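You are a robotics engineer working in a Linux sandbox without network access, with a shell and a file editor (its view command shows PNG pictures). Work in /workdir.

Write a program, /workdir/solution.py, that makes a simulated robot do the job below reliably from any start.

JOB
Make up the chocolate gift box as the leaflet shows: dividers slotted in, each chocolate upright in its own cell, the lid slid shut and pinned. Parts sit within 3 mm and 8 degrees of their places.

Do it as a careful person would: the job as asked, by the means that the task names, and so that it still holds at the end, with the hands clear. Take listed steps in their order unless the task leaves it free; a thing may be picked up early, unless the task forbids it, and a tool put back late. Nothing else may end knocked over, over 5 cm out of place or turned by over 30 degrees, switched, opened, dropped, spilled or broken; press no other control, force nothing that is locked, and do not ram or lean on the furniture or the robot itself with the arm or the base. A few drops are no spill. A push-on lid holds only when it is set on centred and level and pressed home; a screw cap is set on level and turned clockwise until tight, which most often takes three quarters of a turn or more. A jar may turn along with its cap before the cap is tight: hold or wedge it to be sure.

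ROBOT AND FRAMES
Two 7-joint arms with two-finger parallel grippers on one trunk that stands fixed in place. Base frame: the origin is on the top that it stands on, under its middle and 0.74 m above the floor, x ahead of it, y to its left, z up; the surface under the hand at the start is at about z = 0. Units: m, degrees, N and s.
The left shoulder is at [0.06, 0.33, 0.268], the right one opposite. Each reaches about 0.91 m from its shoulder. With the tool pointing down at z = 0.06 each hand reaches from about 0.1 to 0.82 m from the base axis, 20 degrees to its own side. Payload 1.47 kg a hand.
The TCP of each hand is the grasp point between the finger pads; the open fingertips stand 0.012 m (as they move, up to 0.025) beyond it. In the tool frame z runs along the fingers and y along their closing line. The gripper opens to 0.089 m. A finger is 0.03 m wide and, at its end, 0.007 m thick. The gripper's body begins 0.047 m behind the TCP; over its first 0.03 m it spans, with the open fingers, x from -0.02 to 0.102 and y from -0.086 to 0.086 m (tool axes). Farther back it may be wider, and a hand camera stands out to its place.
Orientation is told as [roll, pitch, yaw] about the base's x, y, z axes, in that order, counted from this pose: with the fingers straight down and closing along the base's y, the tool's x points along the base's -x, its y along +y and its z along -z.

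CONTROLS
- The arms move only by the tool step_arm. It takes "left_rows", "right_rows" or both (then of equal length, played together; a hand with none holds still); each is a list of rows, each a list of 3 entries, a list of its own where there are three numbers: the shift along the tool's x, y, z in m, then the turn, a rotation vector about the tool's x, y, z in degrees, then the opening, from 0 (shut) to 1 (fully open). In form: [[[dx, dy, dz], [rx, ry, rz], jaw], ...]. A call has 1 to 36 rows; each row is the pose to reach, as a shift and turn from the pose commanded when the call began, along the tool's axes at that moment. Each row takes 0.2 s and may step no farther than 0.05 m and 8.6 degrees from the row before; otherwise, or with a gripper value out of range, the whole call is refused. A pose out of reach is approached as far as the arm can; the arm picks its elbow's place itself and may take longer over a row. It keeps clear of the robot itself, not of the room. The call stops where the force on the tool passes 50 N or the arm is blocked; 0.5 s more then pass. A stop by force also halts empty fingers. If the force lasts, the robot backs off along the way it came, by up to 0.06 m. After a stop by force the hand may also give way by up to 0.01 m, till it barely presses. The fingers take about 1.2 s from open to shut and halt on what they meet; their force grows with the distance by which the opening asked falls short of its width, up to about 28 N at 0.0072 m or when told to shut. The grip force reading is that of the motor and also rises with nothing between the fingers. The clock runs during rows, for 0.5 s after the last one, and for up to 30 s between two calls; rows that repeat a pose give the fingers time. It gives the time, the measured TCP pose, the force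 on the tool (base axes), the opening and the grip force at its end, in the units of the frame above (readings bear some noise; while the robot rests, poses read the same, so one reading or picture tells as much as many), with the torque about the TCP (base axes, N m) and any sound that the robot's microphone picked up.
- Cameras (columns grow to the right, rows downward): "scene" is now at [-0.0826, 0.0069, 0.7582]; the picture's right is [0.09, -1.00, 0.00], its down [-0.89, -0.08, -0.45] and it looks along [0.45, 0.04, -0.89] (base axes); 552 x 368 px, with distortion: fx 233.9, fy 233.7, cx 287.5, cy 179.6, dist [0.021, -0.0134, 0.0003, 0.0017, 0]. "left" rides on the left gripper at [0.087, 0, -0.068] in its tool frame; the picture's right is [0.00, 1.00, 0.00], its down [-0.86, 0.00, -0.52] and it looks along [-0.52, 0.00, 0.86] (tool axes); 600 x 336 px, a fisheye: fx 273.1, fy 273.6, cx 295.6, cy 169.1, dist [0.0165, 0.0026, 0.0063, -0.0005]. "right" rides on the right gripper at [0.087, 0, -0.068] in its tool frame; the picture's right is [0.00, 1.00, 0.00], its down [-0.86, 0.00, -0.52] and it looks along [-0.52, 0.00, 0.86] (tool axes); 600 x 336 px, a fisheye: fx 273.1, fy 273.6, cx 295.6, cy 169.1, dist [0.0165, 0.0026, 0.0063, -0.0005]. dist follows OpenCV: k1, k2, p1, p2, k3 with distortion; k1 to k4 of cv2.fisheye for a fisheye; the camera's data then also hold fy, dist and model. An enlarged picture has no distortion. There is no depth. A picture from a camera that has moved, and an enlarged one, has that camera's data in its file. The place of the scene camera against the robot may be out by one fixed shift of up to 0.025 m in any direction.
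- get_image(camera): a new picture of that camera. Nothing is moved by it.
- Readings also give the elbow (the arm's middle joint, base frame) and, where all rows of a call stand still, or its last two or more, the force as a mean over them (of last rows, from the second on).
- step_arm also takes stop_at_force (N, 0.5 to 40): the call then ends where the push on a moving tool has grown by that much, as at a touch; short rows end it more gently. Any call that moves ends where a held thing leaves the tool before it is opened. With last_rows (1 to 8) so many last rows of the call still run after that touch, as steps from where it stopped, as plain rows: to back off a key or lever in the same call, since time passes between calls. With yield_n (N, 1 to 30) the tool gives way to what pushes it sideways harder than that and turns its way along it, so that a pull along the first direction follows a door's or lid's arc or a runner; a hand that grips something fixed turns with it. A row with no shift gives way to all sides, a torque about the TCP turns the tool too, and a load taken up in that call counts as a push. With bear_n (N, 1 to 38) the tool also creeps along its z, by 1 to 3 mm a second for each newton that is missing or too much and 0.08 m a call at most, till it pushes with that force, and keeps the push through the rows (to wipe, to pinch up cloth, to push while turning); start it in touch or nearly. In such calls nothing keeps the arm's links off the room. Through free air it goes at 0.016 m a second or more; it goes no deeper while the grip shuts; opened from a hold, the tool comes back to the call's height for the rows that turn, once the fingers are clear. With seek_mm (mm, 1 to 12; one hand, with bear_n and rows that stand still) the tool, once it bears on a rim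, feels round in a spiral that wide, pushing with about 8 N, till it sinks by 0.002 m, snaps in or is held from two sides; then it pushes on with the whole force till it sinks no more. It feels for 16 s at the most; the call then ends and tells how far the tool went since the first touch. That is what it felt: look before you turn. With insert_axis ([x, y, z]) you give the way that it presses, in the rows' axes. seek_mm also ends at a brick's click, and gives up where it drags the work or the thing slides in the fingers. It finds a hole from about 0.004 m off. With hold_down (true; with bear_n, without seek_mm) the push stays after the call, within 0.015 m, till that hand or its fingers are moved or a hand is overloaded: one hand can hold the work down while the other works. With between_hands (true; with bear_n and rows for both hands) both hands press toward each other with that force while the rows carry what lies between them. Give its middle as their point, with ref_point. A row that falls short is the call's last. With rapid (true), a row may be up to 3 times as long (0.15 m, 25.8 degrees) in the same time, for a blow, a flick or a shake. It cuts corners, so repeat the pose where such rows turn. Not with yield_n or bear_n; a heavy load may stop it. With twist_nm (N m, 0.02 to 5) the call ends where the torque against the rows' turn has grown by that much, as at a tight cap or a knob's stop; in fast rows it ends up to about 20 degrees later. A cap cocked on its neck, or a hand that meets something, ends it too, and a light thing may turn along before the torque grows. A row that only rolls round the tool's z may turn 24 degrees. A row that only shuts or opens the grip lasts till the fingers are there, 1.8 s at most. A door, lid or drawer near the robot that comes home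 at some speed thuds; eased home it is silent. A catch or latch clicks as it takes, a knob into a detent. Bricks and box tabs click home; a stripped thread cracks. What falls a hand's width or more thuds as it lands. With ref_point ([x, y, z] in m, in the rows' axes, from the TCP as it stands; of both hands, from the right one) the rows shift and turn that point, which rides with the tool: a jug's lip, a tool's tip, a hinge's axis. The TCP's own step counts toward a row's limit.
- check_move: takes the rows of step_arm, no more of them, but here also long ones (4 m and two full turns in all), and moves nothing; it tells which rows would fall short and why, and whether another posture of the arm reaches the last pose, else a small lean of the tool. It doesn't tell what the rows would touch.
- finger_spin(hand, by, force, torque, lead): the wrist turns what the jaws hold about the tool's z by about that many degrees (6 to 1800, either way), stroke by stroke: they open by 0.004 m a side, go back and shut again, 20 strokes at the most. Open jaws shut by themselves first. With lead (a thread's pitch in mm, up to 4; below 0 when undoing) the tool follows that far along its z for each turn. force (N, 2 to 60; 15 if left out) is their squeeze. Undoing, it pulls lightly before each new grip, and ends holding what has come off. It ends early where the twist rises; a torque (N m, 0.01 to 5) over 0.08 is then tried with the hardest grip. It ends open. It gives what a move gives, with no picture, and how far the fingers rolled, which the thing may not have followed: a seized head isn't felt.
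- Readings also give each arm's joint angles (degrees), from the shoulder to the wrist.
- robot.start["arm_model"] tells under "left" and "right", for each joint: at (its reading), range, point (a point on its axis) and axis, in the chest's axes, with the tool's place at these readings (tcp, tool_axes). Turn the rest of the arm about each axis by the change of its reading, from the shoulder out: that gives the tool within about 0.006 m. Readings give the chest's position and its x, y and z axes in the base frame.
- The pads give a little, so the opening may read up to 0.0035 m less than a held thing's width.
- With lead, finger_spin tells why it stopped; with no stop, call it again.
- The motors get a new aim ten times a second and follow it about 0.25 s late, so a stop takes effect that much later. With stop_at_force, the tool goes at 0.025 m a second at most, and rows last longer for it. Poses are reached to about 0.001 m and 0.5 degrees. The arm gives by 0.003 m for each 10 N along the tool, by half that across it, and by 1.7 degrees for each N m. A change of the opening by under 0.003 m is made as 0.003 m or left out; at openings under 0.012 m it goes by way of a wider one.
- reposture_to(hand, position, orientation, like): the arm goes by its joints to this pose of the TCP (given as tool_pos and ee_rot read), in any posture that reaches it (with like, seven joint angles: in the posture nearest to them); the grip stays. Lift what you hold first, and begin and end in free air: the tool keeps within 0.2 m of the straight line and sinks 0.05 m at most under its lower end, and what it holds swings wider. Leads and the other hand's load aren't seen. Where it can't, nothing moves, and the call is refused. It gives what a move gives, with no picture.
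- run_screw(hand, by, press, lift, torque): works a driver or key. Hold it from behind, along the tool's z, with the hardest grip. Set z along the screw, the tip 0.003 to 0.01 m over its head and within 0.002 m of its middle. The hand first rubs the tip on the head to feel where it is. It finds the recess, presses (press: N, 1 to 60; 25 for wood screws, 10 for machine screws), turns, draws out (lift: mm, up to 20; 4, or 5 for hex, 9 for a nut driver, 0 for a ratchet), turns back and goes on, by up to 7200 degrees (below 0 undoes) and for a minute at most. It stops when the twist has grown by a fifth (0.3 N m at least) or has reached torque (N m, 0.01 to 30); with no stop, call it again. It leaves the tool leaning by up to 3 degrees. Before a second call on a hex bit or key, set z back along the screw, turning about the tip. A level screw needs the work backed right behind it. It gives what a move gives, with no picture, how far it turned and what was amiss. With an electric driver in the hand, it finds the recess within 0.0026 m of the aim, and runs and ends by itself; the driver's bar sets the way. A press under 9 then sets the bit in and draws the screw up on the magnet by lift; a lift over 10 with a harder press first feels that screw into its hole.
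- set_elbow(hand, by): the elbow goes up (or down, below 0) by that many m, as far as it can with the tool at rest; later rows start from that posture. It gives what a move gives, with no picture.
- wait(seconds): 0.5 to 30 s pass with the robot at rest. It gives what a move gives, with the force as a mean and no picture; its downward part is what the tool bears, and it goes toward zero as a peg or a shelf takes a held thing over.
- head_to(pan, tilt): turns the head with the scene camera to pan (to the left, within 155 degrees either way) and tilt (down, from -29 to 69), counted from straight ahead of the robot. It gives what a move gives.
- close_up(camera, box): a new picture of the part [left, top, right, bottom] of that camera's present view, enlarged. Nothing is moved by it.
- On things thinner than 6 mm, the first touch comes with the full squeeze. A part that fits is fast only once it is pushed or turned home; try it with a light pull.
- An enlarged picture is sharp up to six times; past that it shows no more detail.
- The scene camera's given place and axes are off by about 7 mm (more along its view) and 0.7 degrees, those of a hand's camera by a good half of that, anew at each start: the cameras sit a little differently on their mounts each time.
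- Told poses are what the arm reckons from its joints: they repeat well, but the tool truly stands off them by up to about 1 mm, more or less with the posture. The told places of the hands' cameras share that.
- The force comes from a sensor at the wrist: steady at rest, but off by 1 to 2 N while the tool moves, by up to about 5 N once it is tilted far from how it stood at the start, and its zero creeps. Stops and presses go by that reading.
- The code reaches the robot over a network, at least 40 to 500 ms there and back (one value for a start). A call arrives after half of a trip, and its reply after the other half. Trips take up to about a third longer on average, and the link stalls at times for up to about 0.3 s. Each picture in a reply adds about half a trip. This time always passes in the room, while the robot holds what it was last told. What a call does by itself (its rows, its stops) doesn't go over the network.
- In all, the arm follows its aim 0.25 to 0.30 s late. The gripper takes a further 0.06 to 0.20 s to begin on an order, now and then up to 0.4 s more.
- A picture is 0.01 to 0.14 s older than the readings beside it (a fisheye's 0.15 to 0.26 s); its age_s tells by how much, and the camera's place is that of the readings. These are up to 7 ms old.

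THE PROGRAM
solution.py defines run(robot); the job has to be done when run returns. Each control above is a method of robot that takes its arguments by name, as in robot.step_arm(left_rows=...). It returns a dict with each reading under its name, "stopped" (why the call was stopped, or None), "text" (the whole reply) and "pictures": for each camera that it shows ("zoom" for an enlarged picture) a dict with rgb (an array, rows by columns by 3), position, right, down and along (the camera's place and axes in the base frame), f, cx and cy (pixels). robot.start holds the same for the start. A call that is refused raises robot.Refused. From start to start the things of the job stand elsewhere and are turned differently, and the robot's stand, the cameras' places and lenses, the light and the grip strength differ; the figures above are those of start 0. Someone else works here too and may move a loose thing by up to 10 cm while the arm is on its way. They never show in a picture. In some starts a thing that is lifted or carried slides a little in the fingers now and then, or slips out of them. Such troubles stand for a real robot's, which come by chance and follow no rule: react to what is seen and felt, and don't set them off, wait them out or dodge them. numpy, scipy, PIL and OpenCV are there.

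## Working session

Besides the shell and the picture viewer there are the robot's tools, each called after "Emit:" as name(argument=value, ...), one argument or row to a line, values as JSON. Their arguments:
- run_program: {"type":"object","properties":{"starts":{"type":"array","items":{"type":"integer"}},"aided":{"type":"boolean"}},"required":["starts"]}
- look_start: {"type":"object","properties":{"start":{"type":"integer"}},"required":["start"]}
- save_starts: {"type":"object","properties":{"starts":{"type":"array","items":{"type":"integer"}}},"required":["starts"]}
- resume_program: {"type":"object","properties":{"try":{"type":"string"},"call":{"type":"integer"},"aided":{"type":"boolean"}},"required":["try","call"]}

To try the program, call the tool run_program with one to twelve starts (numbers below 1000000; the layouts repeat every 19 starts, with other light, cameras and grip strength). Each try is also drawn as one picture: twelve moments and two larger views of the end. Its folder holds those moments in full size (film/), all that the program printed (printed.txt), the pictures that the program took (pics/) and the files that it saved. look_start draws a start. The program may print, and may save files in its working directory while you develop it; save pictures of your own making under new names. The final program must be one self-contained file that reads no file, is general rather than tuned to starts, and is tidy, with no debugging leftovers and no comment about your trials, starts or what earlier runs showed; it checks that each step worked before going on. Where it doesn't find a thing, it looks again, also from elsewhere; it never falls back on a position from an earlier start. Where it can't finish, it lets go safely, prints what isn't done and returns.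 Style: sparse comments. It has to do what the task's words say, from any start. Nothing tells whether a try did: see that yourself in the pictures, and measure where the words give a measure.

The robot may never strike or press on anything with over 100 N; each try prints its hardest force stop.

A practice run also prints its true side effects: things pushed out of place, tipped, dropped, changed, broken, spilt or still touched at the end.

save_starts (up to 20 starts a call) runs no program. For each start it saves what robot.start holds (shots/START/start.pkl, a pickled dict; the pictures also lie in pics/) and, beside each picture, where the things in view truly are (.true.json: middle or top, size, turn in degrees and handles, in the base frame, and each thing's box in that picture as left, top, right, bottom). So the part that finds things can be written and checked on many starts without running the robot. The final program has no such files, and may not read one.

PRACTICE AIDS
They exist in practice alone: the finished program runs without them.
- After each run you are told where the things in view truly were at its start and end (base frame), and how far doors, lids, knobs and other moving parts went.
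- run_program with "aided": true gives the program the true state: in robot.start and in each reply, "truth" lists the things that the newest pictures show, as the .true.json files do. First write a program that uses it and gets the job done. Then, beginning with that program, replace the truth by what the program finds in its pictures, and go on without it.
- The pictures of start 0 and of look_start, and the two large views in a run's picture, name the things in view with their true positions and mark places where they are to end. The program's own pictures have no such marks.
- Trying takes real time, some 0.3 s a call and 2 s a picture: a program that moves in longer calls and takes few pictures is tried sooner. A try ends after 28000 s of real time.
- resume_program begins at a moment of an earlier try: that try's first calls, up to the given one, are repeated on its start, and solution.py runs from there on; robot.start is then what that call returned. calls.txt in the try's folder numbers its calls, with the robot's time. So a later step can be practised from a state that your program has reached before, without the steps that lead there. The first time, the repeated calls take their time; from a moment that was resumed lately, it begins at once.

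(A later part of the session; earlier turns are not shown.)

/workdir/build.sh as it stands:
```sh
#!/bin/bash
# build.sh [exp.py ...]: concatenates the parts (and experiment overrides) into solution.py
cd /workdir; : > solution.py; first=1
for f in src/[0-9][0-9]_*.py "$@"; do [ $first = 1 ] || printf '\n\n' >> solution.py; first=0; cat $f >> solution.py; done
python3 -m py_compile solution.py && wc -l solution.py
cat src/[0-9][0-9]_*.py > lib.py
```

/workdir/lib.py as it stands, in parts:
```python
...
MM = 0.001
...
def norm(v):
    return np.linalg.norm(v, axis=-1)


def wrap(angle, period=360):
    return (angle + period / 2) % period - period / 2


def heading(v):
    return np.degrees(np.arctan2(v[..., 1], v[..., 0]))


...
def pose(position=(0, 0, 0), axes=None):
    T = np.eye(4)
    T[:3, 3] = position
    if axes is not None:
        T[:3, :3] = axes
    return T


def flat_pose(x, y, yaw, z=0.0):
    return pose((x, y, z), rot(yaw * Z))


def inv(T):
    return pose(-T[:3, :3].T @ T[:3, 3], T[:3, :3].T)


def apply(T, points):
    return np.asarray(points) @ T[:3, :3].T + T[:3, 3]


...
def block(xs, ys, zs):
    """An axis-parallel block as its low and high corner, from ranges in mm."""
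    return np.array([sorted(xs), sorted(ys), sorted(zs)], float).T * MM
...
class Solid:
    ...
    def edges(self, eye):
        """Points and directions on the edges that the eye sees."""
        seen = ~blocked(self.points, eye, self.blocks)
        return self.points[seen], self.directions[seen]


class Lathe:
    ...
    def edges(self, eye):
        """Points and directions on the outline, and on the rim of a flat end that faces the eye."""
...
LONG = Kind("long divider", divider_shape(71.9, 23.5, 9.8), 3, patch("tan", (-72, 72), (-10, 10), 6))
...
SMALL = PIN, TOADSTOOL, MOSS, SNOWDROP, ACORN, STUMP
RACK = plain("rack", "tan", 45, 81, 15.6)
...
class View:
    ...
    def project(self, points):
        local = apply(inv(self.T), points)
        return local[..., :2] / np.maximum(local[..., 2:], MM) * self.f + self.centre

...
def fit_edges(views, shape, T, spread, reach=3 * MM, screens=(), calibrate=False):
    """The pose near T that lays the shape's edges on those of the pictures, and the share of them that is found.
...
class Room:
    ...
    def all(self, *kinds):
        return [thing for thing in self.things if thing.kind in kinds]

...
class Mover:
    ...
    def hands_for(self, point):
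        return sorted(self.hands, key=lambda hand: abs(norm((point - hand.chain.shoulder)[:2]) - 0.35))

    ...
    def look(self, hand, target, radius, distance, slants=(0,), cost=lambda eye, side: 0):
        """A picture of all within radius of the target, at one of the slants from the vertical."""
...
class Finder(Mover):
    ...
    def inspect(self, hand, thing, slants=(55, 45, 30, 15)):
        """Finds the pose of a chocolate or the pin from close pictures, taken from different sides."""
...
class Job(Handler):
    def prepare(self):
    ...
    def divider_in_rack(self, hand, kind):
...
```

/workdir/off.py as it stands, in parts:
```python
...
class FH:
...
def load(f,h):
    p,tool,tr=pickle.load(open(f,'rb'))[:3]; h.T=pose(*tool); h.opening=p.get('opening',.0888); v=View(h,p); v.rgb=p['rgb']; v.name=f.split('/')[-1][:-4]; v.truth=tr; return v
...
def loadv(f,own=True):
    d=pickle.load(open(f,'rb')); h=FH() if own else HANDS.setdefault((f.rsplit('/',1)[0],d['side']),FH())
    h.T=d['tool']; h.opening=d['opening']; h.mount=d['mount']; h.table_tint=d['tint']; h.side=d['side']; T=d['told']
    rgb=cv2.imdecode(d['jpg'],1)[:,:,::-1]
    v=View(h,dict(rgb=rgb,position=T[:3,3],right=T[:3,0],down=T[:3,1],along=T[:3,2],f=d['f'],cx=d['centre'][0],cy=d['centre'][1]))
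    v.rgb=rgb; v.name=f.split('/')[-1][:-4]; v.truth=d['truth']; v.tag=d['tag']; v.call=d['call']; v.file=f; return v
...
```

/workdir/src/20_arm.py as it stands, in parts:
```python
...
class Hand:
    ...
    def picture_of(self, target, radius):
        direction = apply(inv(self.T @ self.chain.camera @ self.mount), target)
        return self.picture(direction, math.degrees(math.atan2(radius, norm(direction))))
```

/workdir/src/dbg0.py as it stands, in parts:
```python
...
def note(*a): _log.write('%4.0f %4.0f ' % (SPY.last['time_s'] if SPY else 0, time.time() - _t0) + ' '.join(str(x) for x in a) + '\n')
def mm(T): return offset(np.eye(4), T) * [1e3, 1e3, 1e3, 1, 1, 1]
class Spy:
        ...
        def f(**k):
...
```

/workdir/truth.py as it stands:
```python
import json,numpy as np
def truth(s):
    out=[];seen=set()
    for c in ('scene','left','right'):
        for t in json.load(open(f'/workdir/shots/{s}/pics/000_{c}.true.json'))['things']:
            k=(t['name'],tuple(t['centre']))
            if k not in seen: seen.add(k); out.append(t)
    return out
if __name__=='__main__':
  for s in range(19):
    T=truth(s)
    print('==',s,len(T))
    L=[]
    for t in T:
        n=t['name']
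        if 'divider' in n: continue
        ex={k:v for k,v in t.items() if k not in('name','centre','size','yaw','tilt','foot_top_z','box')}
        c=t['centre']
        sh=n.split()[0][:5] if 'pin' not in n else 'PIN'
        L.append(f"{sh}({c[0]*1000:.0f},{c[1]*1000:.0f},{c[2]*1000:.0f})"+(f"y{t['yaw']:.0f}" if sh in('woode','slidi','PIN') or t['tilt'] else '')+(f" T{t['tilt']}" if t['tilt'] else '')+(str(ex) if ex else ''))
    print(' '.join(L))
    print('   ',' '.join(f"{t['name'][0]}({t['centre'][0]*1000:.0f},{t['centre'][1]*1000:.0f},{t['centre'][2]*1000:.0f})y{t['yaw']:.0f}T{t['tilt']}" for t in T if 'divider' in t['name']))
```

```bash
cd /workdir && cat src/50_find.py src/60_handle.py src/70_job.py src/dbg0.py src/e6.py; cat off.py mont.py
```

```text
# ---------------------------------------------------------------- finding things

ON_TABLE = (0.01, 0.01, 0.7 * MM, 0.2, 0.2, 3)


def kind_at(views, middle):
    """Which chocolate, if not the pin, the pictures show at a place."""
    ball = middle + 14 * MM * DIRECTIONS[::10]
    near = [view for view in views if view.sees(ball).mean() > 0.8] or views

    def share(colours):
        return max(view.shows(colours, ball).mean() for view in near)

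    signs = {MOSS: share("green"), TOADSTOOL: 2 * share("red"), ACORN: 50 * share("gold"),
             STUMP: share("bark brown wood"), SNOWDROP: 0.15}
    kind = max(signs, key=signs.get)
    return PIN if kind is TOADSTOOL and share("red") < 0.35 else kind


class Finder(Mover):
    """Finds the things with the hands' cameras."""

    def __init__(self, robot):
        super().__init__(robot)
        self.box = None
        self.surveys = 0

    def overview(self, hand, x, y, side, spread):
        self.look_from_above(hand, x, y, side)
        return hand.picture(np.array([0, -0.13, 1]), spread)

    def look_from_above(self, hand, x, y, side):
        upright = angle_between(hand.chain.camera[:3, 2], Z)
        poses = []
        for dx, turn in itertools.product((0, 0.04, -0.04, 0.08), (0, 20, -20, 180)):
            camera = pose(axes=tool_axes(side + turn + 180, upright)) @ hand.chain.camera
            camera[:3, 3] = x + dx, y, 0.46
            poses.append(camera @ inv(hand.chain.camera))
        self.reach(hand, poses, 2.0 * np.arange(len(poses)))
        hand.rest()

    def find_table(self):
        """Finds the table's edges and colour, each arm keeping to its own side."""
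        views = []
        for hand in self.hands:
            hand.move(shifted(hand.aim, max(0.0, 0.34 - hand.aim[2, 3]) * Z))
        for hand in self.hands:
            goal = pose(hand.chain.shoulder + (0.34, 0, 0.09), tool_axes(180, 15))
            if not self.follow(hand, goal, hand.chain.posture(goal)[0][0]):
                raise Setback("the arms cannot get to look at the table")
            hand.rest()
            hand.table_tint = table_tint([hand.picture(Z, 35)])
            views.append(hand.picture(np.array([0, -0.2, 1]), 55))
        mosaic = Mosaic(views, 0, self.room.low, self.room.high, 5 * MM)
        table = np.float32(coloured(mosaic.tones, "table"))
        _, labels, stats, _ = cv2.connectedComponentsWithStats(np.uint8(cv2.blur(table, (7, 7)) > 0.5))
        large = 1 + np.flatnonzero(stats[1:, cv2.CC_STAT_AREA] > 0.15 * stats[1:, cv2.CC_STAT_AREA].max())
        low, high = np.percentile(mosaic.points[np.isin(labels, large), :2], (0.2, 99.8), axis=0)
        self.room.low, self.room.high = np.array([self.room.low[0], low[1]]), high

    def spot(self, views, kind, yaws=(0,), near=None, without=()):
        """The thing of this kind that the pictures show best, and how well it matches."""
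        low, high = (self.room.low, self.room.high) if near is None else (near[:2] - 0.25, near[:2] + 0.25)
        T, _ = Mosaic(views, kind.z, low, high, 4 * MM, without).best_match(kind.patches, yaws)
        size = norm(kind.shape.points[:, :2]).max() + 0.03
        mosaic = Mosaic(views, kind.z, T[:2, 3] - size, T[:2, 3] + size, size / 130, without)
        T, score = mosaic.best_match(kind.patches, heading(T[:3, 0]) + np.arange(-3, 4) if len(yaws) > 1 else yaws)
        return Thing(kind, T), score

    def box_in(self, view, near, spread=ON_TABLE):
        """The box's pose from one picture taken from above."""
        box, score = self.spot([view], BOX, range(0, 180, 5), near)
        fits = [fit_edges([view], BOX.shape, box.T @ flat_pose(0, 0, turn), spread) for turn in (0, 90, 180, 270)]
        T, share = max(fits, key=lambda fit: fit[1])
        note("box_in", round(score, 2), [round(f[1], 2) for f in fits])
        if score < 0.5 or share < 0.3:
            raise Setback("the box is not where it was")
        return T

    def calibrate(self, hand):
        """Finds how the hand's camera sits on its mount, from pictures of the box from all sides."""
        middle, views = self.box.middle, []

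        def look_around(*how):
            sides = []
            for _ in range(3):
                views.append(self.look(hand, middle, *how, cost=lambda _, side: sum(max(0, 110 - abs(wrap(side - s))) for s in sides) / 10))
                sides.append(heading(hand.T[:3, 0]))

        hand.mount = np.eye(4)
        look_around(0.135, 0.3, (0, 12))
        seen = [self.box_in(view, middle, (0.01, 0.01, 0.01, 0.3, 0.3, 3)) for view in views]
        system = np.vstack([np.c_[-view.T[:3, :3], X, Y] for view in views])
        shifts = np.linalg.lstsq(system, np.concatenate([T[:3, 3] for T in seen]), rcond=None)[0]
        hand.mount = pose(shifts[:3])
        T, _ = fit_edges(views, BOX.shape, flat_pose(*shifts[3:], heading(np.mean(seen, 0)[:3, 0])), ON_TABLE, calibrate=True)
        look_around(0.11, 0.22, (38, 28))
        T, share = fit_edges(views, BOX.shape, flat_pose(*T[:2, 3], heading(T[:3, 0])), ON_TABLE, calibrate=True)
        note("cal", hand.side, mm(hand.mount), mm(T), round(share, 2))
        if share < 0.4:
            raise Setback(f"the {hand.side} camera's pictures of the box disagree")
        self.box.T = T

    def find_pads(self, hand):
        """Finds the grip point from the fingers' outline."""
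        hand.jaws(0.045, dwell=3)
        view = hand.picture_of(hand.T[:3, 3] + 0.015 * hand.T[:3, 2], 0.045)
        view.screens = []
        T, share = fit_edges([view], FingerOutline(hand.opening), hand.T, (MM / 4, MM, MM / 4, 0.01, 0.01, 0.01), 2 * MM)
        change = pose(offset(hand.T, T)[:3])
        note("pads", hand.side, mm(change), round(share, 2), hand.opening)
        if share > 0.5:
            hand.pads, hand.T, hand.aim = hand.pads @ change, hand.T @ change, hand.aim @ change

    def survey(self):
        """Looks over the whole table, each time from other places."""
        room = self.room
        dx, dy = ((0, 0), (0.06, 0.06), (-0.05, -0.05))[self.surveys % 3]
        self.surveys += 1
        ys = np.linspace(room.low[1] + 0.25, room.high[1] - 0.25, 4) + dy
        x = np.clip(room.high[0] - 0.44, 0.24, 0.32) + dx
        self.views = [self.overview(hand, x, ys[k], -90 * hand.chain.sense, 37)
                      for hand, k in ((self.right, 0), (self.right, 1), (self.left, 3), (self.left, 2))]
        self.take_stock()

    def take_stock(self):
        """Notes what the survey's pictures show."""
        room, views, things = self.room, self.views, []
        searches = {BOX: range(0, 180, 5), LEAFLET: range(-60, 61, 3), RACK: range(0, 180, 5), LID: range(0, 360, 4),
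                    SLAB: range(0, 90, 5), HOLDER: (0,)}
        for kind, yaws in searches.items():
            thing, score = self.spot(views, kind, yaws, without=[t for t in things if t.kind is not LID])
            note(kind.name, round(score, 2), mm(thing.T)[[0, 1, 5]])
            if score > 0.45 * sum(patch[3] for patch in kind.patches):
                things.append(thing)
            elif kind is BOX:
                raise Setback("the box is nowhere to be seen")
        things += [Thing(RACK_FULL, t.T) for t in things if t.kind is RACK]
        gaudy = [t for t in things if t.kind in (BOX, LEAFLET)] + room.fixtures
        wooden = [t for t in things if t.kind in (RACK_FULL, HOLDER)] + [Thing(BAR, t.T) for t in things if t.kind is LID]
        shiny = [t for t in things if t.kind in (LID, SLAB)]
        for colours, least, without in (("green red gold", 0.2, gaudy), ("gold brown bark wood tan cream", 0.42, gaudy + wooden),
                                        ("pale cream", 0.5, gaudy + wooden + shiny)):
            mosaic = Mosaic(views, 16 * MM, room.low + (0.05 * ("pale" in colours), 0.01), room.high - 0.02, 2 * MM, without)
            for _ in range(12):
                for thing in things:
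                    mosaic.erase(thing.T[:3, 3], (thing.kind in SMALL) * 20 * MM)
                T, score = mosaic.best_match([patch(colours, (-11, 11), (-11, 11), 14)])
                if score < least:
                    break
                middle = T[:3, 3] + 16 * MM * Z
                things.append(Thing(kind_at(views, middle), pose(middle)))
                note(things[-1].kind.name, round(score, 2), mm(T)[[0, 1]])
        room.things, self.box = things, things[0]

    def screens(self, thing):
        return [(other.T, other.shape.blocks) for other in self.room.things + self.room.fixtures if other is not thing]

    def inspect(self, hand, thing, slants=(55, 45, 30, 15)):
        """Finds the pose of a chocolate or the pin from close pictures, taken from different sides."""
        middle, views, outlines = thing.T[:3, 3], [], []
        steps = np.arange(0.02, 0.15, 0.008)[:, None]

        def cost(eye, side):
            sight = unit(eye - middle)
            hidden = self.room.headroom(middle - 0.01 * Z + steps * sight, 12 * MM, [thing]).min() < 0
            behind = np.maximum(middle + 0.029 * Z - steps[:5] * sight, (-9, -9, 0.013))
            cluttered = self.room.headroom(behind, 12 * MM, [thing]).min() < 0
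            return 6 * hidden + 2 * cluttered + sum(max(0, 55 - angle_between(sight, view.eye - middle)) / 3 for view in views)

        while len(views) < 4:
            views.append(self.look(hand, middle, 0.05, 0.21, slants, cost))
            outlines.append(outline_near(views[-1], thing.kind, middle))
            if len(views) > 1:
                T, share, lead = fit_round(views, outlines, thing.kind, middle, self.screens(thing))
                note("inspect", thing.kind.name, mm(T)[:3], "tilt %.0f share %.2f lead %.2f" % (angle_between(T[:3, 2], Z), share, lead))
                if share > 0.55 and lead > 0.4 - 0.09 * len(views):
                    thing.T = T
                    return
        raise Setback(f"the pictures of the {thing.kind.name} disagree")
# ---------------------------------------------------------------- handling things

HOVER = 0.05
NEARLY = (2 * MM, 2 * MM, 1.5 * MM, 0.5, 0.5, 1)


def moved_with(T, old, new):
    return new @ inv(old) @ T


class Handler(Finder):
    """Takes things up and puts them down."""

    def refit(self, view, thing, spread=NEARLY, screens=(), reach=3 * MM):
        T, share = fit_edges([view], thing.shape, thing.T, spread, reach, screens)
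        note("refit", thing.kind.name, mm(inv(thing.T) @ T), round(share, 2))
        if share < 0.45:
            raise Setback(f"the {thing.kind.name} is not where it was")
        thing.T = T

    def lower(self, hand, goal, last=0.015, force=2.5):
        """Goes down to the goal, feeling its way over the last part; returns how much is left."""
        if hand.aim[2, 3] > goal[2, 3] + last + MM:
            hand.move(shifted(goal, last * Z), step=0.015)
        hand.move(goal, step=0.003, stop_at_force=force)
        return hand.T[2, 3] - goal[2, 3] if hand.stopped else 0.0

    def grasp(self, hand, thing, grip, width, squeeze):
        if self.lower(hand, grip, 0.025) > 1.5 * MM:
            raise Setback(f"the fingers met something beside the {thing.kind.name}")
        hand.jaws(max(0.0, width - squeeze), dwell=4)
        note("grasp", thing.kind.name, hand.opening, hand.squeeze, hand.force)
        if not width - 4 * MM < hand.opening < width + 4 * MM:
            raise Setback(f"the fingers missed the {thing.kind.name}")
        hand.load = Thing(thing.kind, inv(grip) @ thing.T)
        if thing in self.room.things:
            self.room.things.remove(thing)
        self.lift(hand)

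    def lift(self, hand, by=HOVER):
        if hand.move(shifted(hand.aim, 0.01 * Z), shifted(hand.aim, by * Z), step=0.015):
            raise Setback(f"the {hand.side} hand was stopped as it rose")

    def let_go(self, hand, by):
        hand.jaws(hand.opening + by, dwell=3)
        hand.load = None
        self.lift(hand)
# ---------------------------------------------------------------- the job

IN_HAND = (2 * MM, 0.7 * MM, 0.1 * MM, 0.3, 0.05, 0.3)


def both_ways(T):
    return [T, T @ flat_pose(0, 0, 180)]


class Job(Handler):
    def prepare(self):
        self.find_table()
        self.survey()
        for hand in (self.left, self.right):
            self.calibrate(hand)
            self.find_pads(hand)
        T = self.box.T
        self.take_stock()
        self.box.T = T

    # Dividers

    def divider_in_rack(self, hand, kind):
        rack = self.room.all(RACK)[0]
        view = self.look(hand, rack.middle, 0.13, 0.28, (0, 10, 20))
        rack.T = self.spot([view], RACK, range(0, 180, 5), rack.middle)[0].T
        self.refit(view, rack, ON_TABLE)
        run = np.arange(-0.1, 0.1, 0.5 * MM)
        for y in (-0.063, 0.063, -0.021, 0.021):
            there = run[view.shows("tan cream wood", apply(rack.T, run[:, None] * X + (0, y, 0.0286)))]
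            note("slot", y, len(there) / 2)
            if abs(len(there) * 0.5 * MM - 2 * kind.shape.points[:, 0].max()) < 4.4 * MM:
                return Thing(kind, rack.T @ pose((there.mean(), y, 0.0188)))
        raise Setback(f"no {kind.name} is in the rack")

    def take_divider(self, hand, kind):
        divider = self.divider_in_rack(hand, kind)
        hand.jaws(0.02)
        leans = np.repeat([0, 10, -10, 20, -20], 2)
        grips = [flat_pose(0, 0, 180 * k, 0.012 * abs(math.sin(math.radians(lean)))) @ pose(axes=tool_axes(0, lean))
                 @ pose(-fingertip(3 * MM) * Z) for k, lean in enumerate(leans)]
        k = self.reach(hand, divider.T @ grips, abs(leans) / 3, HOVER)
        hand.rest()
        self.refit(hand.picture(np.array([0, -0.2, 1]), 25), divider, IN_HAND, [(t.T, t.shape.blocks) for t in self.room.all(RACK)])
        divider.T = flat_pose(*divider.T[:2, 3], heading(divider.T[:3, 0]), divider.T[2, 3])
        self.grasp(hand, divider, divider.T @ grips[k], 3 * MM, 3 * MM)

    def sight_load(self, hand, place):
        """Measures the box and the held divider in one picture; returns the tool pose that puts it in its place."""
        view = hand.picture(np.array([0, -0.07, 1]), 33)
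        held = Thing(hand.load.kind, hand.T @ hand.load.T)
        self.refit(view, held, IN_HAND, [(self.box.T, BOX.shape.blocks)], 1.5 * MM)
        self.refit(view, self.box, screens=[(held.T, held.shape.blocks)] + [(self.box.T @ T, k.shape.blocks) for k, T in self.done])
        note("  load", mm(inv(hand.T @ hand.load.T) @ held.T)[[0, 1, 5]], "rel", mm(inv(self.box.T @ place) @ held.T))
        return moved_with(hand.T, held.T, self.box.T @ place)

    def slot_divider(self, kind, place):
        hand = self.right
        self.take_divider(hand, kind)
        places = both_ways(place)
        place = places[self.reach(hand, self.box.T @ places @ inv(hand.load.T), above=0.065)]
        hand.rest()
        hand.move(shifted(self.sight_load(hand, place), 0.043 * Z), step=0.01)
        goal = self.sight_load(hand, place)
        for k in range(14):
            left = hand.T[2, 3] - goal[2, 3]
            if k % 2:
                here = hand.T
                hand.move(*[turned(shifted(here, 0.8 * MM * toward(a) - MM * Z), 0.3 * math.sin(a / 35) * Z, here[:3, 3]) for a in range(0, 720, 45)], here)
                goal = shifted(here, -left * Z)
            else:
                left += 2 * MM * (k > 0)
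                hand.move(shifted(goal, left * Z))
            heights = np.r_[np.arange(left, min(left - 4 * MM, 0.029), -MM), np.arange(min(left - 4 * MM, 0.029), -4 * MM, -1.5 * MM)]
            hand.move(*[shifted(goal, h * Z) for h in heights], stop_at_force=2)
            note("down", k, "wiggle" if k % 2 else "plain")
            goal = self.sight_load(hand, place)
            if hand.T[2, 3] - goal[2, 3] < 2 * MM:
                break
        self.let_go(hand, 8 * MM)
import time, pickle
np.set_printoptions(precision=2, suppress=True, linewidth=200)
_log = open('log.txt', 'w', buffering=1); _t0 = time.time(); SPY = None
def note(*a): _log.write('%4.0f %4.0f ' % (SPY.last['time_s'] if SPY else 0, time.time() - _t0) + ' '.join(str(x) for x in a) + '\n')
def mm(T): return offset(np.eye(4), T) * [1e3, 1e3, 1e3, 1, 1, 1]
class Spy:
    def __init__(s, robot):
        global SPY
        s.r = robot; s.start = robot.start; s.Refused = robot.Refused; s.truth = robot.start.get('truth'); s.last = robot.start; SPY = s; s.n = 0; s.seen = {}
    def __getattr__(s, n):
        def f(**k):
            try: r = getattr(s.r, n)(**k)
            except s.Refused as e:
                note('REFUSED', n, str(e)[:200], k.get('hand'), np.array(k.get('position', 0)), np.array(k.get('like', 0))); raise
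            s.n += 1
            if 'time_s' in r: s.last = r
            if r.get('truth'): s.truth = r['truth']; s.seen.update({(t['name'], tuple(np.round(t['centre'], 2))): t for t in s.truth})
            if r.get('stopped'): note('  stop', n, s.n, r['stopped'].split(';')[0][:110].replace('the force on the tool changed by as much as was asked', 'touch'))
            return r
        return f
_picture = Hand.picture; _count = itertools.count()
def picture(h, *a):
    v = _picture(h, *a); v.number = next(_count)
    rgb = np.uint8(np.clip(np.round(v.rgb), 0, 255))
    pickle.dump(dict(jpg=cv2.imencode('.png', rgb[:, :, ::-1], [cv2.IMWRITE_PNG_COMPRESSION, 1])[1], told=v.told, f=v.f, centre=v.centre, tool=v.tool, opening=v.opening, side=h.side,
                     mount=h.mount, tint=h.table_tint, truth=SPY.truth, call=SPY.n, tag=TAG[0]), open('v%03d.pkl' % v.number, 'wb'))
    return v
Hand.picture = picture; TAG = ['']
_init = View.__init__
def init(v, hand, p): _init(v, hand, p); v.rgb = np.asarray(p['rgb'])
View.__init__ = init
def run(robot):
    job = Job(Spy(robot)); job.done = []
    job.prepare()
    for kind, place in STEPS[:4]:
        try: job.slot_divider(kind, place); job.done.append((kind, place))
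        except Setback as e:
            note('SETBACK', e); job.right.picture(Z, 50); break
    note('end')
from lib import *
import pickle,glob,time,sys
from truth import truth
np.set_printoptions(precision=2,suppress=True,linewidth=180)
class FH:
    def __init__(s): s.mount=np.eye(4); s.white=None
def load(f,h):
    p,tool,tr=pickle.load(open(f,'rb'))[:3]; h.T=pose(*tool); h.opening=p.get('opening',.0888); v=View(h,p); v.rgb=p['rgb']; v.name=f.split('/')[-1][:-4]; v.truth=tr; return v
def draw(v,items,out=None):
    im=v.rgb[:,:,::-1].copy()
    for T,sh in items:
        P=apply(T,sh.points); P=P[v.sees(P,[(a,b.blocks) for a,b in items])]
        for p in v.project(P): cv2.circle(im,tuple(np.round(p*16).astype(int)),10,(0,255,0),-1,cv2.LINE_AA,4)
    cv2.imwrite(out or f'/workdir/tmp/fit_{v.name}.png',im)
def mm(T): return offset(np.eye(4),T)*[1e3,1e3,1e3,1,1,1]
import lib
def note(*a): print(*a)
lib.note=note; lib.mm=mm
HANDS={}
def loadv(f,own=True):
    d=pickle.load(open(f,'rb')); h=FH() if own else HANDS.setdefault((f.rsplit('/',1)[0],d['side']),FH())
    h.T=d['tool']; h.opening=d['opening']; h.mount=d['mount']; h.table_tint=d['tint']; h.side=d['side']; T=d['told']
    rgb=cv2.imdecode(d['jpg'],1)[:,:,::-1]
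    v=View(h,dict(rgb=rgb,position=T[:3,3],right=T[:3,0],down=T[:3,1],along=T[:3,2],f=d['f'],cx=d['centre'][0],cy=d['centre'][1]))
    v.rgb=rgb; v.name=f.split('/')[-1][:-4]; v.truth=d['truth']; v.tag=d['tag']; v.call=d['call']; v.file=f; return v
class Fake:
    class Refused(Exception): pass
    def __init__(s,n): s.start=pickle.load(open(f'/workdir/shots/{n}/start.pkl','rb'))
import sys,cv2,numpy as np
# mont.py out cols [r] files...
out,cols=sys.argv[1],int(sys.argv[2]); fs=sys.argv[3:]; rot=False; size=None
while fs[0] in('r',) or fs[0].startswith('s='):
    if fs[0]=='r': rot=True
    else: size=int(fs[0][2:])
    fs=fs[1:]
ims=[cv2.imread(f) for f in fs]
if rot: ims=[i[::-1,::-1].copy() for i in ims]
if size: ims=[cv2.resize(i,None,fx=size/i.shape[1],fy=size/i.shape[1],interpolation=cv2.INTER_AREA if size<i.shape[1] else cv2.INTER_CUBIC) for i in ims]
H=max(i.shape[0] for i in ims);W=max(i.shape[1] for i in ims)
rows=-(-len(ims)//cols); M=np.zeros((H*rows,W*cols,3),np.uint8)
for k,(i,f) in enumerate(zip(ims,fs)):
    cv2.putText(i,f.split('/')[-1][:-4],(4,14),0,.45,(0,255,255),1)
    M[k//cols*H:k//cols*H+i.shape[0],k%cols*W:k%cols*W+i.shape[1]]=i
cv2.imwrite(out,M)
```

```bash
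cd /workdir && cat runs/014_start23/log.txt | cut -c1-260 | tail -20; echo; cat runs/014_start35/log.txt | cut -c1-220 | head -60
```

```text
 120  102 slab 0.85 [198.84  85.16   0.  ]
 120  102 pin holder 0.86 [198.08 229.66   0.  ]
 120  102 moss 0.91 [256. 198.]
 120  102 moss 0.89 [206. 152.]
 120  102 toadstool 0.86 [88. 96.]
 120  102 pin 0.5 [ 66. -76.]
 120  103 pin 0.43 [  8. 200.]
 120  103 snowdrop 0.91 [314.  50.]
 120  103 snowdrop 0.9 [  74. -204.]
 120  103 stump 0.89 [304. -24.]
 120  104 stump 0.88 [114. 238.]
 120  104 acorn 0.87 [82. 46.]
 133  112 refit rack [-0.03 -0.65 -2.6  -0.09 -0.05  0.04] 0.93
 133  112 slot -0.063 134.5
 133  112 slot 0.063 143.5
 139  115 refit long divider [-1.56  0.39 -0.   -0.04 -0.   -0.32] 1.0
 145  119 grasp long divider 0.0032 25.2 [-0.3 -0.3  0.3]
 147  120   stop step_arm 78 stopped in row 4 (right hand): the held thing left the tool
 147  120 SETBACK the right hand was stopped as it rose
 147  121 end

  32   27 box 0.91 [344.   -32.08  91.  ]
  32   28 leaflet 2.29 [512. -39.   2.]
  32   29 rack 0.87 [ 299.06 -431.94  100.  ]
  32   31 lid 1.15 [ 266.95 -231.    -89.  ]
  32   32 slab 0.9 [278.84 187.84   3.  ]
  32   32 pin holder 0.86 [349.25 328.17   0.  ]
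  32   32 moss 0.9 [212.  31.]
  32   32 moss 0.89 [462. 119.]
  32   32 toadstool 0.87 [176. 199.]
  32   33 toadstool 0.85 [234. 303.]
  32   33 acorn 0.69 [ 456. -109.]
  32   33 pin 0.47 [256. 333.]
  32   34 snowdrop 0.92 [256.  75.]
  32   34 snowdrop 0.91 [388. 211.]
  32   34 stump 0.88 [428. 315.]
  32   35 stump 0.77 [498. 255.]
  53   48 box_in 0.96 [0.66, 0.25, 0.81, 0.32]
  53   49 box_in 0.94 [0.65, 0.34, 0.83, 0.25]
  53   50 box_in 0.97 [0.65, 0.33, 0.81, 0.31]
  68   62 cal left [-2.77 -1.56 -0.4  -0.11  0.13 -0.05] [344.51 -32.53   0.67  -0.     0.11 -87.11] 0.85
  70   64 pads left [-0.51  0.24 -0.12  0.    0.    0.  ] 1.0 0.0447
  93   79 box_in 0.93 [0.59, 0.27, 0.73, 0.28]
  93   80 box_in 0.92 [0.57, 0.29, 0.72, 0.25]
  93   81 box_in 0.94 [0.63, 0.26, 0.76, 0.24]
 108   91 cal right [-1.17  0.76 -8.5   0.15 -0.24  0.65] [344.15 -31.73   0.87   0.04   0.21 -87.94] 0.72
 111   94 pads right [-0.22  0.43 -0.09  0.    0.    0.  ] 0.61 0.0452
 111   94 box 0.92 [345.08 -31.    93.  ]
 111   95 leaflet 2.29 [513.55 -43.     4.  ]
 111   95 rack 0.9 [ 303.06 -433.11  100.  ]
 111   96 lid 1.15 [ 270.95 -229.11  -89.  ]
 111   96 slab 0.9 [277.16 187.84   3.  ]
 111   97 pin holder 0.86 [347.58 328.58   0.  ]
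 111   97 moss 0.9 [462. 121.]
 111   97 moss 0.9 [210.  31.]
 111   97 toadstool 0.88 [174. 199.]
 111   97 toadstool 0.86 [234. 303.]
 111   98 acorn 0.69 [ 462. -111.]
 111   98 pin 0.46 [254. 333.]
 111   98 snowdrop 0.92 [386. 211.]
 111   98 snowdrop 0.92 [256.  75.]
 111   99 stump 0.88 [426. 315.]
 111   99 stump 0.75 [494. 255.]
 120  106 refit rack [ 0.31  0.48  0.96 -0.05  0.01 -0.3 ] 0.94
 120  106 slot -0.063 134.5
 120  106 slot 0.063 143.5
 126  110 refit long divider [-1.84  0.48 -0.01  0.02 -0.    0.  ] 0.99
 132  113 grasp long divider 0.0029 25.1 [0.  0.1 0.3]
 137  118 refit long divider [ 0.05  0.2   0.01  0.06  0.   -0.58] 0.77
 137  118 refit box [-0.06  0.92  0.02 -0.09 -0.08 -0.08] 0.92
 137  118   load [ 0.05  0.2  -0.58] rel [ 0.33 -0.7  65.08  0.06  0.22 -0.57]
 139  120 refit long divider [ 0.12  0.3   0.01  0.06  0.   -0.56] 0.78
 139  120 refit box [ 0.18 -0.04 -0.34  0.03 -0.01  0.  ] 0.88
 139  120   load [ 0.12  0.3  -0.56] rel [ 0.   -0.25 43.31  0.03  0.14 -0.05]
 142  122   stop step_arm 87 stopped in row 6 (right hand): touch
 142  122 down 0 plain
 142  123 refit long divider [-1.6   0.15 -0.01  0.07 -0.   -0.48] 0.94
 142  123 refit box [-0.19 -0.02  0.46  0.04 -0.   -0.01] 0.89
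 142  123   load [-1.6   0.15 -0.48] rel [-1.9   0.03 40.32 -0.1   0.14  0.04]
 149  129   stop step_arm 90 stopped in row 12 (right hand): touch
 149  129 down 1 wiggle
```

```bash
cd /workdir && ls runs/014_start23 | head -50; cat runs/014_start23/printed.txt | cut -c1-400 | head -40; tail -5 runs/014_start23/calls.txt | cut -c1-300
```

```text
calls.txt
film
film.png
log.txt
pics
printed.txt
solution.py
v000.pkl
v001.pkl
v002.pkl
v003.pkl
v004.pkl
v005.pkl
v006.pkl
v007.pkl
v008.pkl
v009.pkl
v010.pkl
v011.pkl
v012.pkl
v013.pkl
v014.pkl
v015.pkl
v016.pkl
v017.pkl
v018.pkl
v019.pkl
v020.pkl
v021.pkl
v022.pkl
v023.pkl
v024.pkl
75 140.6 s step_arm
76 143.1 s step_arm
77 145.2 s step_arm
78 146.6 s step_arm
79 146.9 s close_up
```

```bash
cd /workdir && cat > vw.py <<'EOF'
# vw.py out cols size run n1 n2 ... : montage of saved views
import sys,pickle,cv2,numpy as np
out,cols,size,run=sys.argv[1],int(sys.argv[2]),int(sys.argv[3]),sys.argv[4]
ims=[]
for a in sys.argv[5:]:
    if not a.lstrip('-').isdigit(): run=a; continue
    import glob
    fs=sorted(glob.glob(f'runs/{run}/v*.pkl')); f=fs[int(a)] if int(a)<0 else f'runs/{run}/v{int(a):03d}.pkl'
    d=pickle.load(open(f,'rb')); i=cv2.imdecode(d['jpg'],1); i=cv2.resize(i,(size,size),interpolation=cv2.INTER_AREA if size<600 else cv2.INTER_CUBIC)
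    cv2.putText(i,f[5:-4].replace('start',''),(4,14),0,.45,(0,255,255),1); ims.append(i)
rows=-(-len(ims)//cols); M=np.zeros((size*rows,size*cols,3),np.uint8)
for k,i in enumerate(ims): M[k//cols*size:(k//cols+1)*size,k%cols*size:(k%cols+1)*size]=i
cv2.imwrite(out,M)
EOF
python3 vw.py tmp/a.png 2 500 014_start23 23 24; python3 -c "
import pickle
for n in (23,24):
    d=pickle.load(open('runs/014_start23/v%03d.pkl'%n,'rb'))
    for t in d['truth']:
        if 'div' in t['name'] or 'rack' in t['name']: print(n,{k:t[k] for k in t if k in('name','centre','yaw','tilt','size')})
"
```

```text
23 {'name': 'long divider', 'centre': [0.116, -0.513, 0.019], 'size': [0.144, 0.003, 0.02], 'yaw': -103.0, 'tilt': 0}
23 {'name': 'long divider', 'centre': [0.157, -0.522, 0.019], 'size': [0.144, 0.003, 0.02], 'yaw': -103.0, 'tilt': 0}
23 {'name': 'short divider', 'centre': [0.198, -0.532, 0.019], 'size': [0.135, 0.003, 0.02], 'yaw': -103.0, 'tilt': 0}
23 {'name': 'short divider', 'centre': [0.239, -0.541, 0.019], 'size': [0.135, 0.003, 0.02], 'yaw': -103.0, 'tilt': 0}
24 {'name': 'long divider', 'centre': [0.116, -0.513, 0.019], 'size': [0.144, 0.003, 0.02], 'yaw': -102.0, 'tilt': 0}
24 {'name': 'long divider', 'centre': [0.157, -0.522, 0.019], 'size': [0.144, 0.003, 0.02], 'yaw': -103.0, 'tilt': 0}
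24 {'name': 'short divider', 'centre': [0.198, -0.532, 0.019], 'size': [0.135, 0.003, 0.02], 'yaw': -103.0, 'tilt': 0}
24 {'name': 'short divider', 'centre': [0.239, -0.541, 0.019], 'size': [0.135, 0.003, 0.02], 'yaw': -103.0, 'tilt': 0}
```

View /workdir/tmp/a.png

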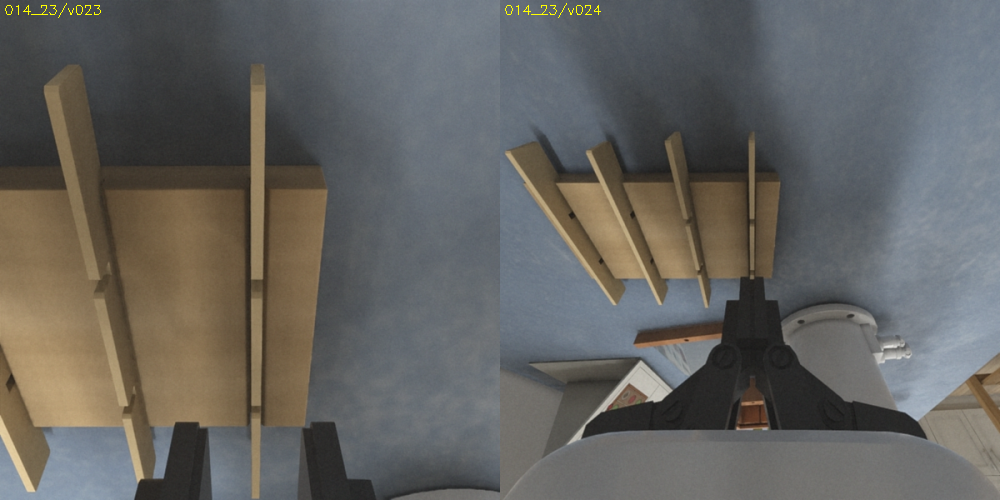

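```bash
cd /workdir && python3 vw.py tmp/a.png 2 600 014_start35 25 26; sed -n 60,200p runs/014_start35/log.txt | grep load | cut -c1-150 | head -24
```

```text
 149  130   load [-1.81  0.08 -0.52] rel [-1.51 -0.27 31.7  -0.02  0.05 -0.28]
 152  133   load [ 0.2   0.19 -0.64] rel [ 2.26 -0.27 31.11  0.02  0.04  0.15]
 162  141   load [ 0.29  0.51 -0.22] rel [ 1.57  0.31  0.81 -0.73 -0.14  0.65]
 188  158   load [ 0.29  0.19 -0.69] rel [-0.28  0.77 64.33  0.47  0.1  -0.54]
 190  160   load [ 0.39  0.06 -0.64] rel [ 0.33 -0.19 42.96  0.24 -0.13  0.03]
 192  162   load [ 0.51  0.03 -0.56] rel [ 0.11  0.16 40.4   0.38  0.03  0.11]
 198  168   load [ 0.55  0.15 -0.66] rel [ 0.11  0.31 40.5  -0.    0.02  0.01]
 201  171   load [ 0.74  0.17 -0.66] rel [-0.19  0.24 40.66 -0.08  0.04  0.01]
 206  177   load [ 0.84  0.02 -0.56] rel [-0.03 -0.16 40.09  0.23  0.04 -0.08]
 209  180   load [ 0.88  0.08 -0.6 ] rel [ 0.01 -0.32 40.19  0.18 -0.06 -0.13]
 215  185   load [ 0.63  0.16 -0.59] rel [-0.33 -0.45 39.97 -0.02  0.14  0.31]
 218  188   load [-0.51  0.12 -0.62] rel [-1.23  0.02 40.14 -0.08  0.13 -0.24]
 224  193   load [ 0.79  0.13 -0.58] rel [ 0.25  0.28 40.47 -0.18 -0.29 -0.27]
 227  196   load [ 0.59  0.01 -0.59] rel [ 0.42 -0.28 40.13  0.26  0.11  0.22]
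 233  201   load [ 0.86  0.06 -0.62] rel [ 0.35 -0.3  39.76 -0.04  0.11  0.09]
 235  204   load [-0.31  0.13 -0.64] rel [-1.04 -0.15 39.92 -0.1   0.14  0.03]
 241  209   load [-0.46  0.1  -0.57] rel [-1.59  0.18 39.68  0.08  0.23 -0.17]
 244  212   load [ 1.05  0.24 -0.68] rel [ 1.49 -0.19 39.82  0.14 -0.18  0.15]
 250  217   load [ 0.51  0.3  -0.71] rel [ 2.56 -0.23 38.98  0.06 -0.29  0.48]
 275  232   load [-0.59 -0.17 -0.38] rel [-1.39 -0.42 64.63 -0.15 -0.03 -0.41]
 276  234   load [-0.66 -0.32 -0.46] rel [-0.1  -0.13 43.03 -0.05 -0.05  0.02]
 281  238   load [-0.82 -0.2  -0.42] rel [ 0.33 -0.42 30.94 -0.09 -0.14  0.06]
 287  244   load [-0.8  -0.13 -0.56] rel [ 0.38 -0.23 29.64 -0.01  0.01  0.1 ]
 290  247   load [-0.73 -0.11 -0.57] rel [ 0.12 -0.41 30.85 -0.05 -0.02  0.07]
```

View /workdir/tmp/a.png

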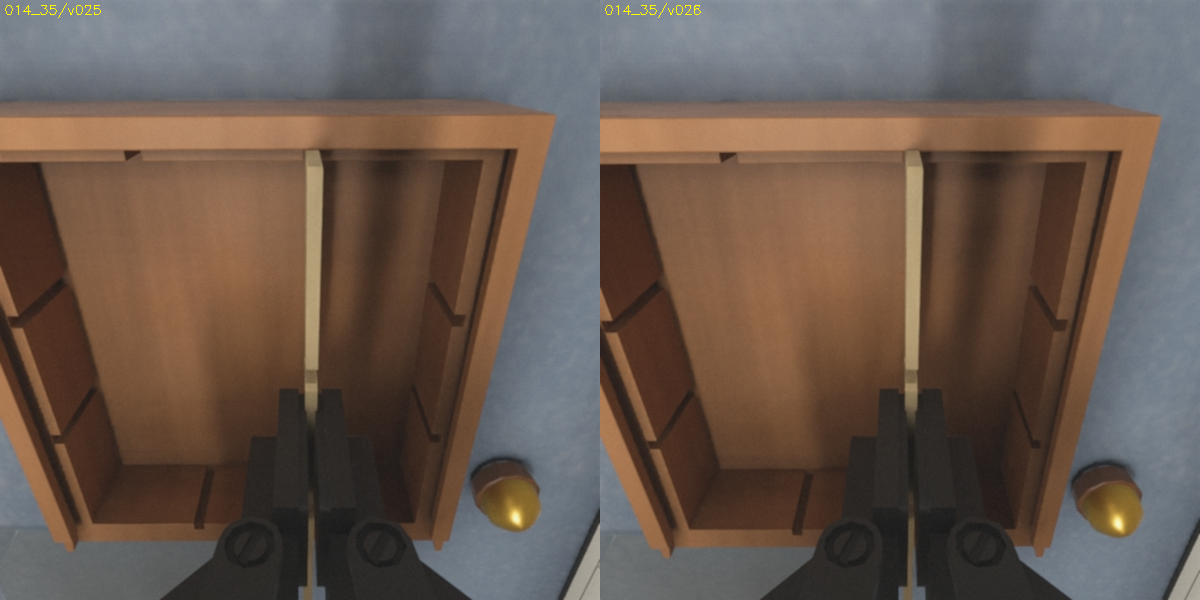

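```bash
cd /workdir && ./build.sh src/dbg0.py src/e6.py && cat > tmp/d1.py <<'EOF'
import sys; sys.path.insert(0,'/workdir')
from off import *
ims=[]
for run,n in (('014_start35',23),('014_start23',23),('014_start0',23)):
    v=loadv(f'runs/{run}/v{n:03d}.pkl')
    ts=[t for t in v.truth if t['name']=='long divider']
    t=min(ts,key=lambda t:norm(np.array(t['centre'])[:2]-v.tool[:2,3]))
    T=flat_pose(*t['centre'][:2],t['yaw'],0.0188)
    if (v.eye-T[:3,3])@T[:3,0]<0: T=T@flat_pose(0,0,180)
    r=[t for t in v.truth if 'rack' in t['name']]
    for dx in (-2,0,2):
        F,s=fit_edges([v],LONG.shape,T@pose((dx*MM,0,0)),(2*MM,2*MM,.1*MM,.3,.05,1),3*MM,[(T,np.array([block((-45,45),(-80,80),(-18.8,-3.2))]))])
        print(run,dx,mm(inv(T)@F),s)
    P,_=LONG.shape.edges(apply(inv(F),v.eye)); px=v.project(apply(F,P))
    for c in ((0.072,0,0),(0.0235,0,0.005)):
        c=v.project(apply(F,np.array(c))).astype(int); 
        im=cv2.resize(v.rgb[max(0,c[1]-35):c[1]+35,c[0]-20:c[0]+20,::-1],None,fx=5,fy=5,interpolation=cv2.INTER_CUBIC)
        for p in px: cv2.circle(im,tuple(np.round((p-[c[0]-20,max(0,c[1]-35)]+.5)*5).astype(int)),1,(0,0,255),-1)
        ims.append(cv2.resize(im,(200,350)))
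cv2.imwrite('tmp/a.png',np.hstack(ims))
EOF
python3 tmp/d1.py
```

```text
1326 solution.py
014_start35 -2 [-1.19  0.19  0.   -0.01  0.    0.54] 0.5117647058823529
014_start35 0 [-1.03 -0.58  0.01 -0.01  0.   -1.31] 1.0
014_start35 2 [ 1.1  -0.62  0.   -0.01 -0.   -1.29] 0.7396449704142012
014_start23 -2 [ 0.74  0.56 -0.    0.05 -0.   -0.29] 0.9680851063829787
014_start23 0 [ 0.83  0.56  0.    0.05  0.   -0.29] 0.9574468085106383
014_start23 2 [ 0.98  0.56  0.    0.05  0.   -0.28] 0.9574468085106383
014_start0 -2 [ 0.68  0.95 -0.01  0.11 -0.   -0.31] 0.921875
014_start0 0 [ 0.7   0.95 -0.    0.11 -0.   -0.31] 0.921875
014_start0 2 [ 0.72  0.95  0.    0.11 -0.   -0.31] 0.921875
```

View /workdir/tmp/a.png

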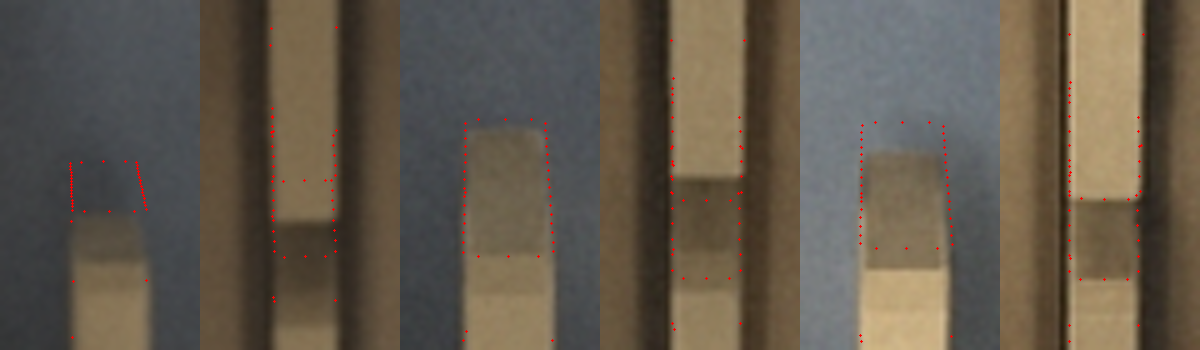

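```bash
cd /workdir && cat > tmp/d2.py <<'EOF'
import sys; sys.path.insert(0,'/workdir')
from off import *
# rectify neighbouring dividers' faces from pre-grasp and in-rack views
ims=[]
for f in sorted(glob.glob('runs/006_start3/rack_*.pkl')):
    h=FH(); v=load(f,h); print(f,v.eye,v.f,[(t['name'],t['centre'],t['yaw']) for t in v.truth if 'div' in t['name']][:1])
    ims.append(v.rgb[:,:,::-1])
cv2.imwrite('tmp/a.png',cv2.resize(np.hstack(ims[:4]),None,fx=.6,fy=.6))
EOF
python3 tmp/d2.py; ls runs/006_start3 | head -40 | tr '\n' ' '
```

```text
runs/006_start3/rack_0.pkl [ 0.35 -0.2   0.23] 603.8 [('long divider', [0.334, -0.328, 0.019], -84.0)]
runs/006_start3/rack_1.pkl [ 0.47 -0.23  0.22] 603.8 [('long divider', [0.334, -0.328, 0.019], -84.0)]
runs/006_start3/rack_2.pkl [ 0.52 -0.32  0.23] 603.8 [('long divider', [0.334, -0.328, 0.019], -84.0)]
runs/006_start3/rack_3.pkl [ 0.35 -0.44  0.22] 603.8 [('long divider', [0.334, -0.328, 0.019], -84.0)]
acorn_0.pkl acorn_0.png acorn_40.pkl acorn_40.png calls.txt film film.png moss_0.pkl moss_0.png moss_40.pkl moss_40.png pics pin_0.pkl pin_0.png pin_40.pkl pin_40.png printed.txt rack_0.pkl rack_0.png rack_1.pkl rack_1.png rack_2.pkl rack_2.png rack_3.pkl rack_3.png snow_0.pkl snow_0.png snow_40.pkl snow_40.png solution.py stump_0.pkl stump_0.png stump_40.pkl stump_40.png toad_0.pkl toad_0.png toad_40.pkl toad_40.png 
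```

View /workdir/tmp/a.png

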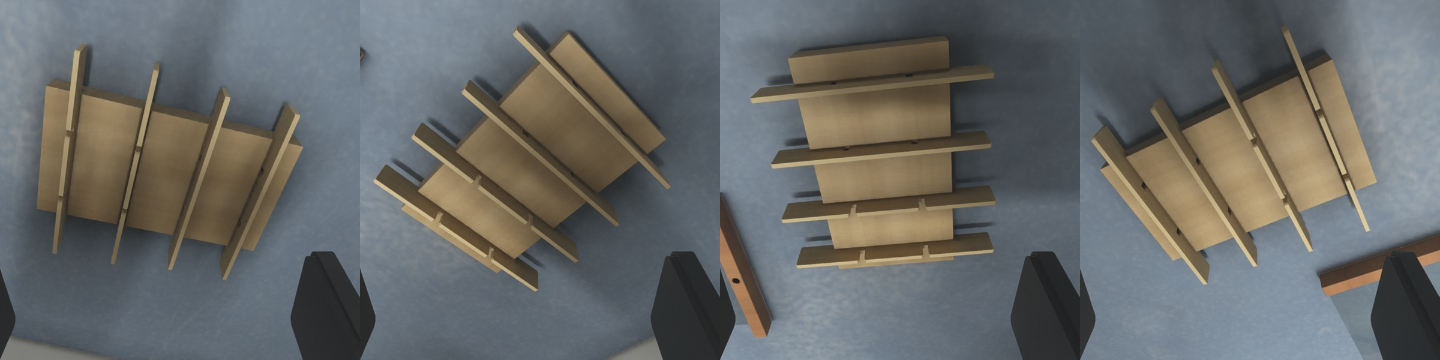

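```bash
cd /workdir && cat > src/e8.py <<'EOF'
def run(robot):
    job = Job(Spy(robot)); job.done = []
    job.prepare()
    rack = job.room.all(RACK)[0]; h = job.right
    job.divider_in_rack(h, LONG)
    for y in (-0.063, 0.063):
        TAG[0] = 'side'
        try:
            want = heading(rack.T[:3, 1])
            job.look(h, apply(rack.T, np.array([0, y, 0.02])), 0.08, 0.21, (55, 45), lambda eye, side: abs(wrap(side - want, 180)) / 5)
            for x in (-0.05, 0.05): h.picture_of(apply(rack.T, np.array([x, y, 0.02])), 0.036)
        except Setback as e: note('SETBACK', e)
    for t in job.room.all(*SMALL):
        TAG[0] = t.kind.name
        try:
            h = job.hands_for(t.T[:3, 3])[0]; job.inspect(h, t)
            tr = min([u for u in SPY.truth], key=lambda u: norm(np.array(u['centre']) - t.middle))
            note('TRUE', tr['name'], (t.middle - tr['centre']) * 1e3, 'tilt', round(t.tilt), tr['tilt'])
        except Setback as e: note('SETBACK', t.kind.name, e)
    note('end')
EOF
sed -i "s/mount=h.mount, tint/q=h.q, pads=h.pads, mount=h.mount, tint/" src/dbg0.py; ./build.sh src/dbg0.py src/e8.py
```

```text
1338 solution.py
```

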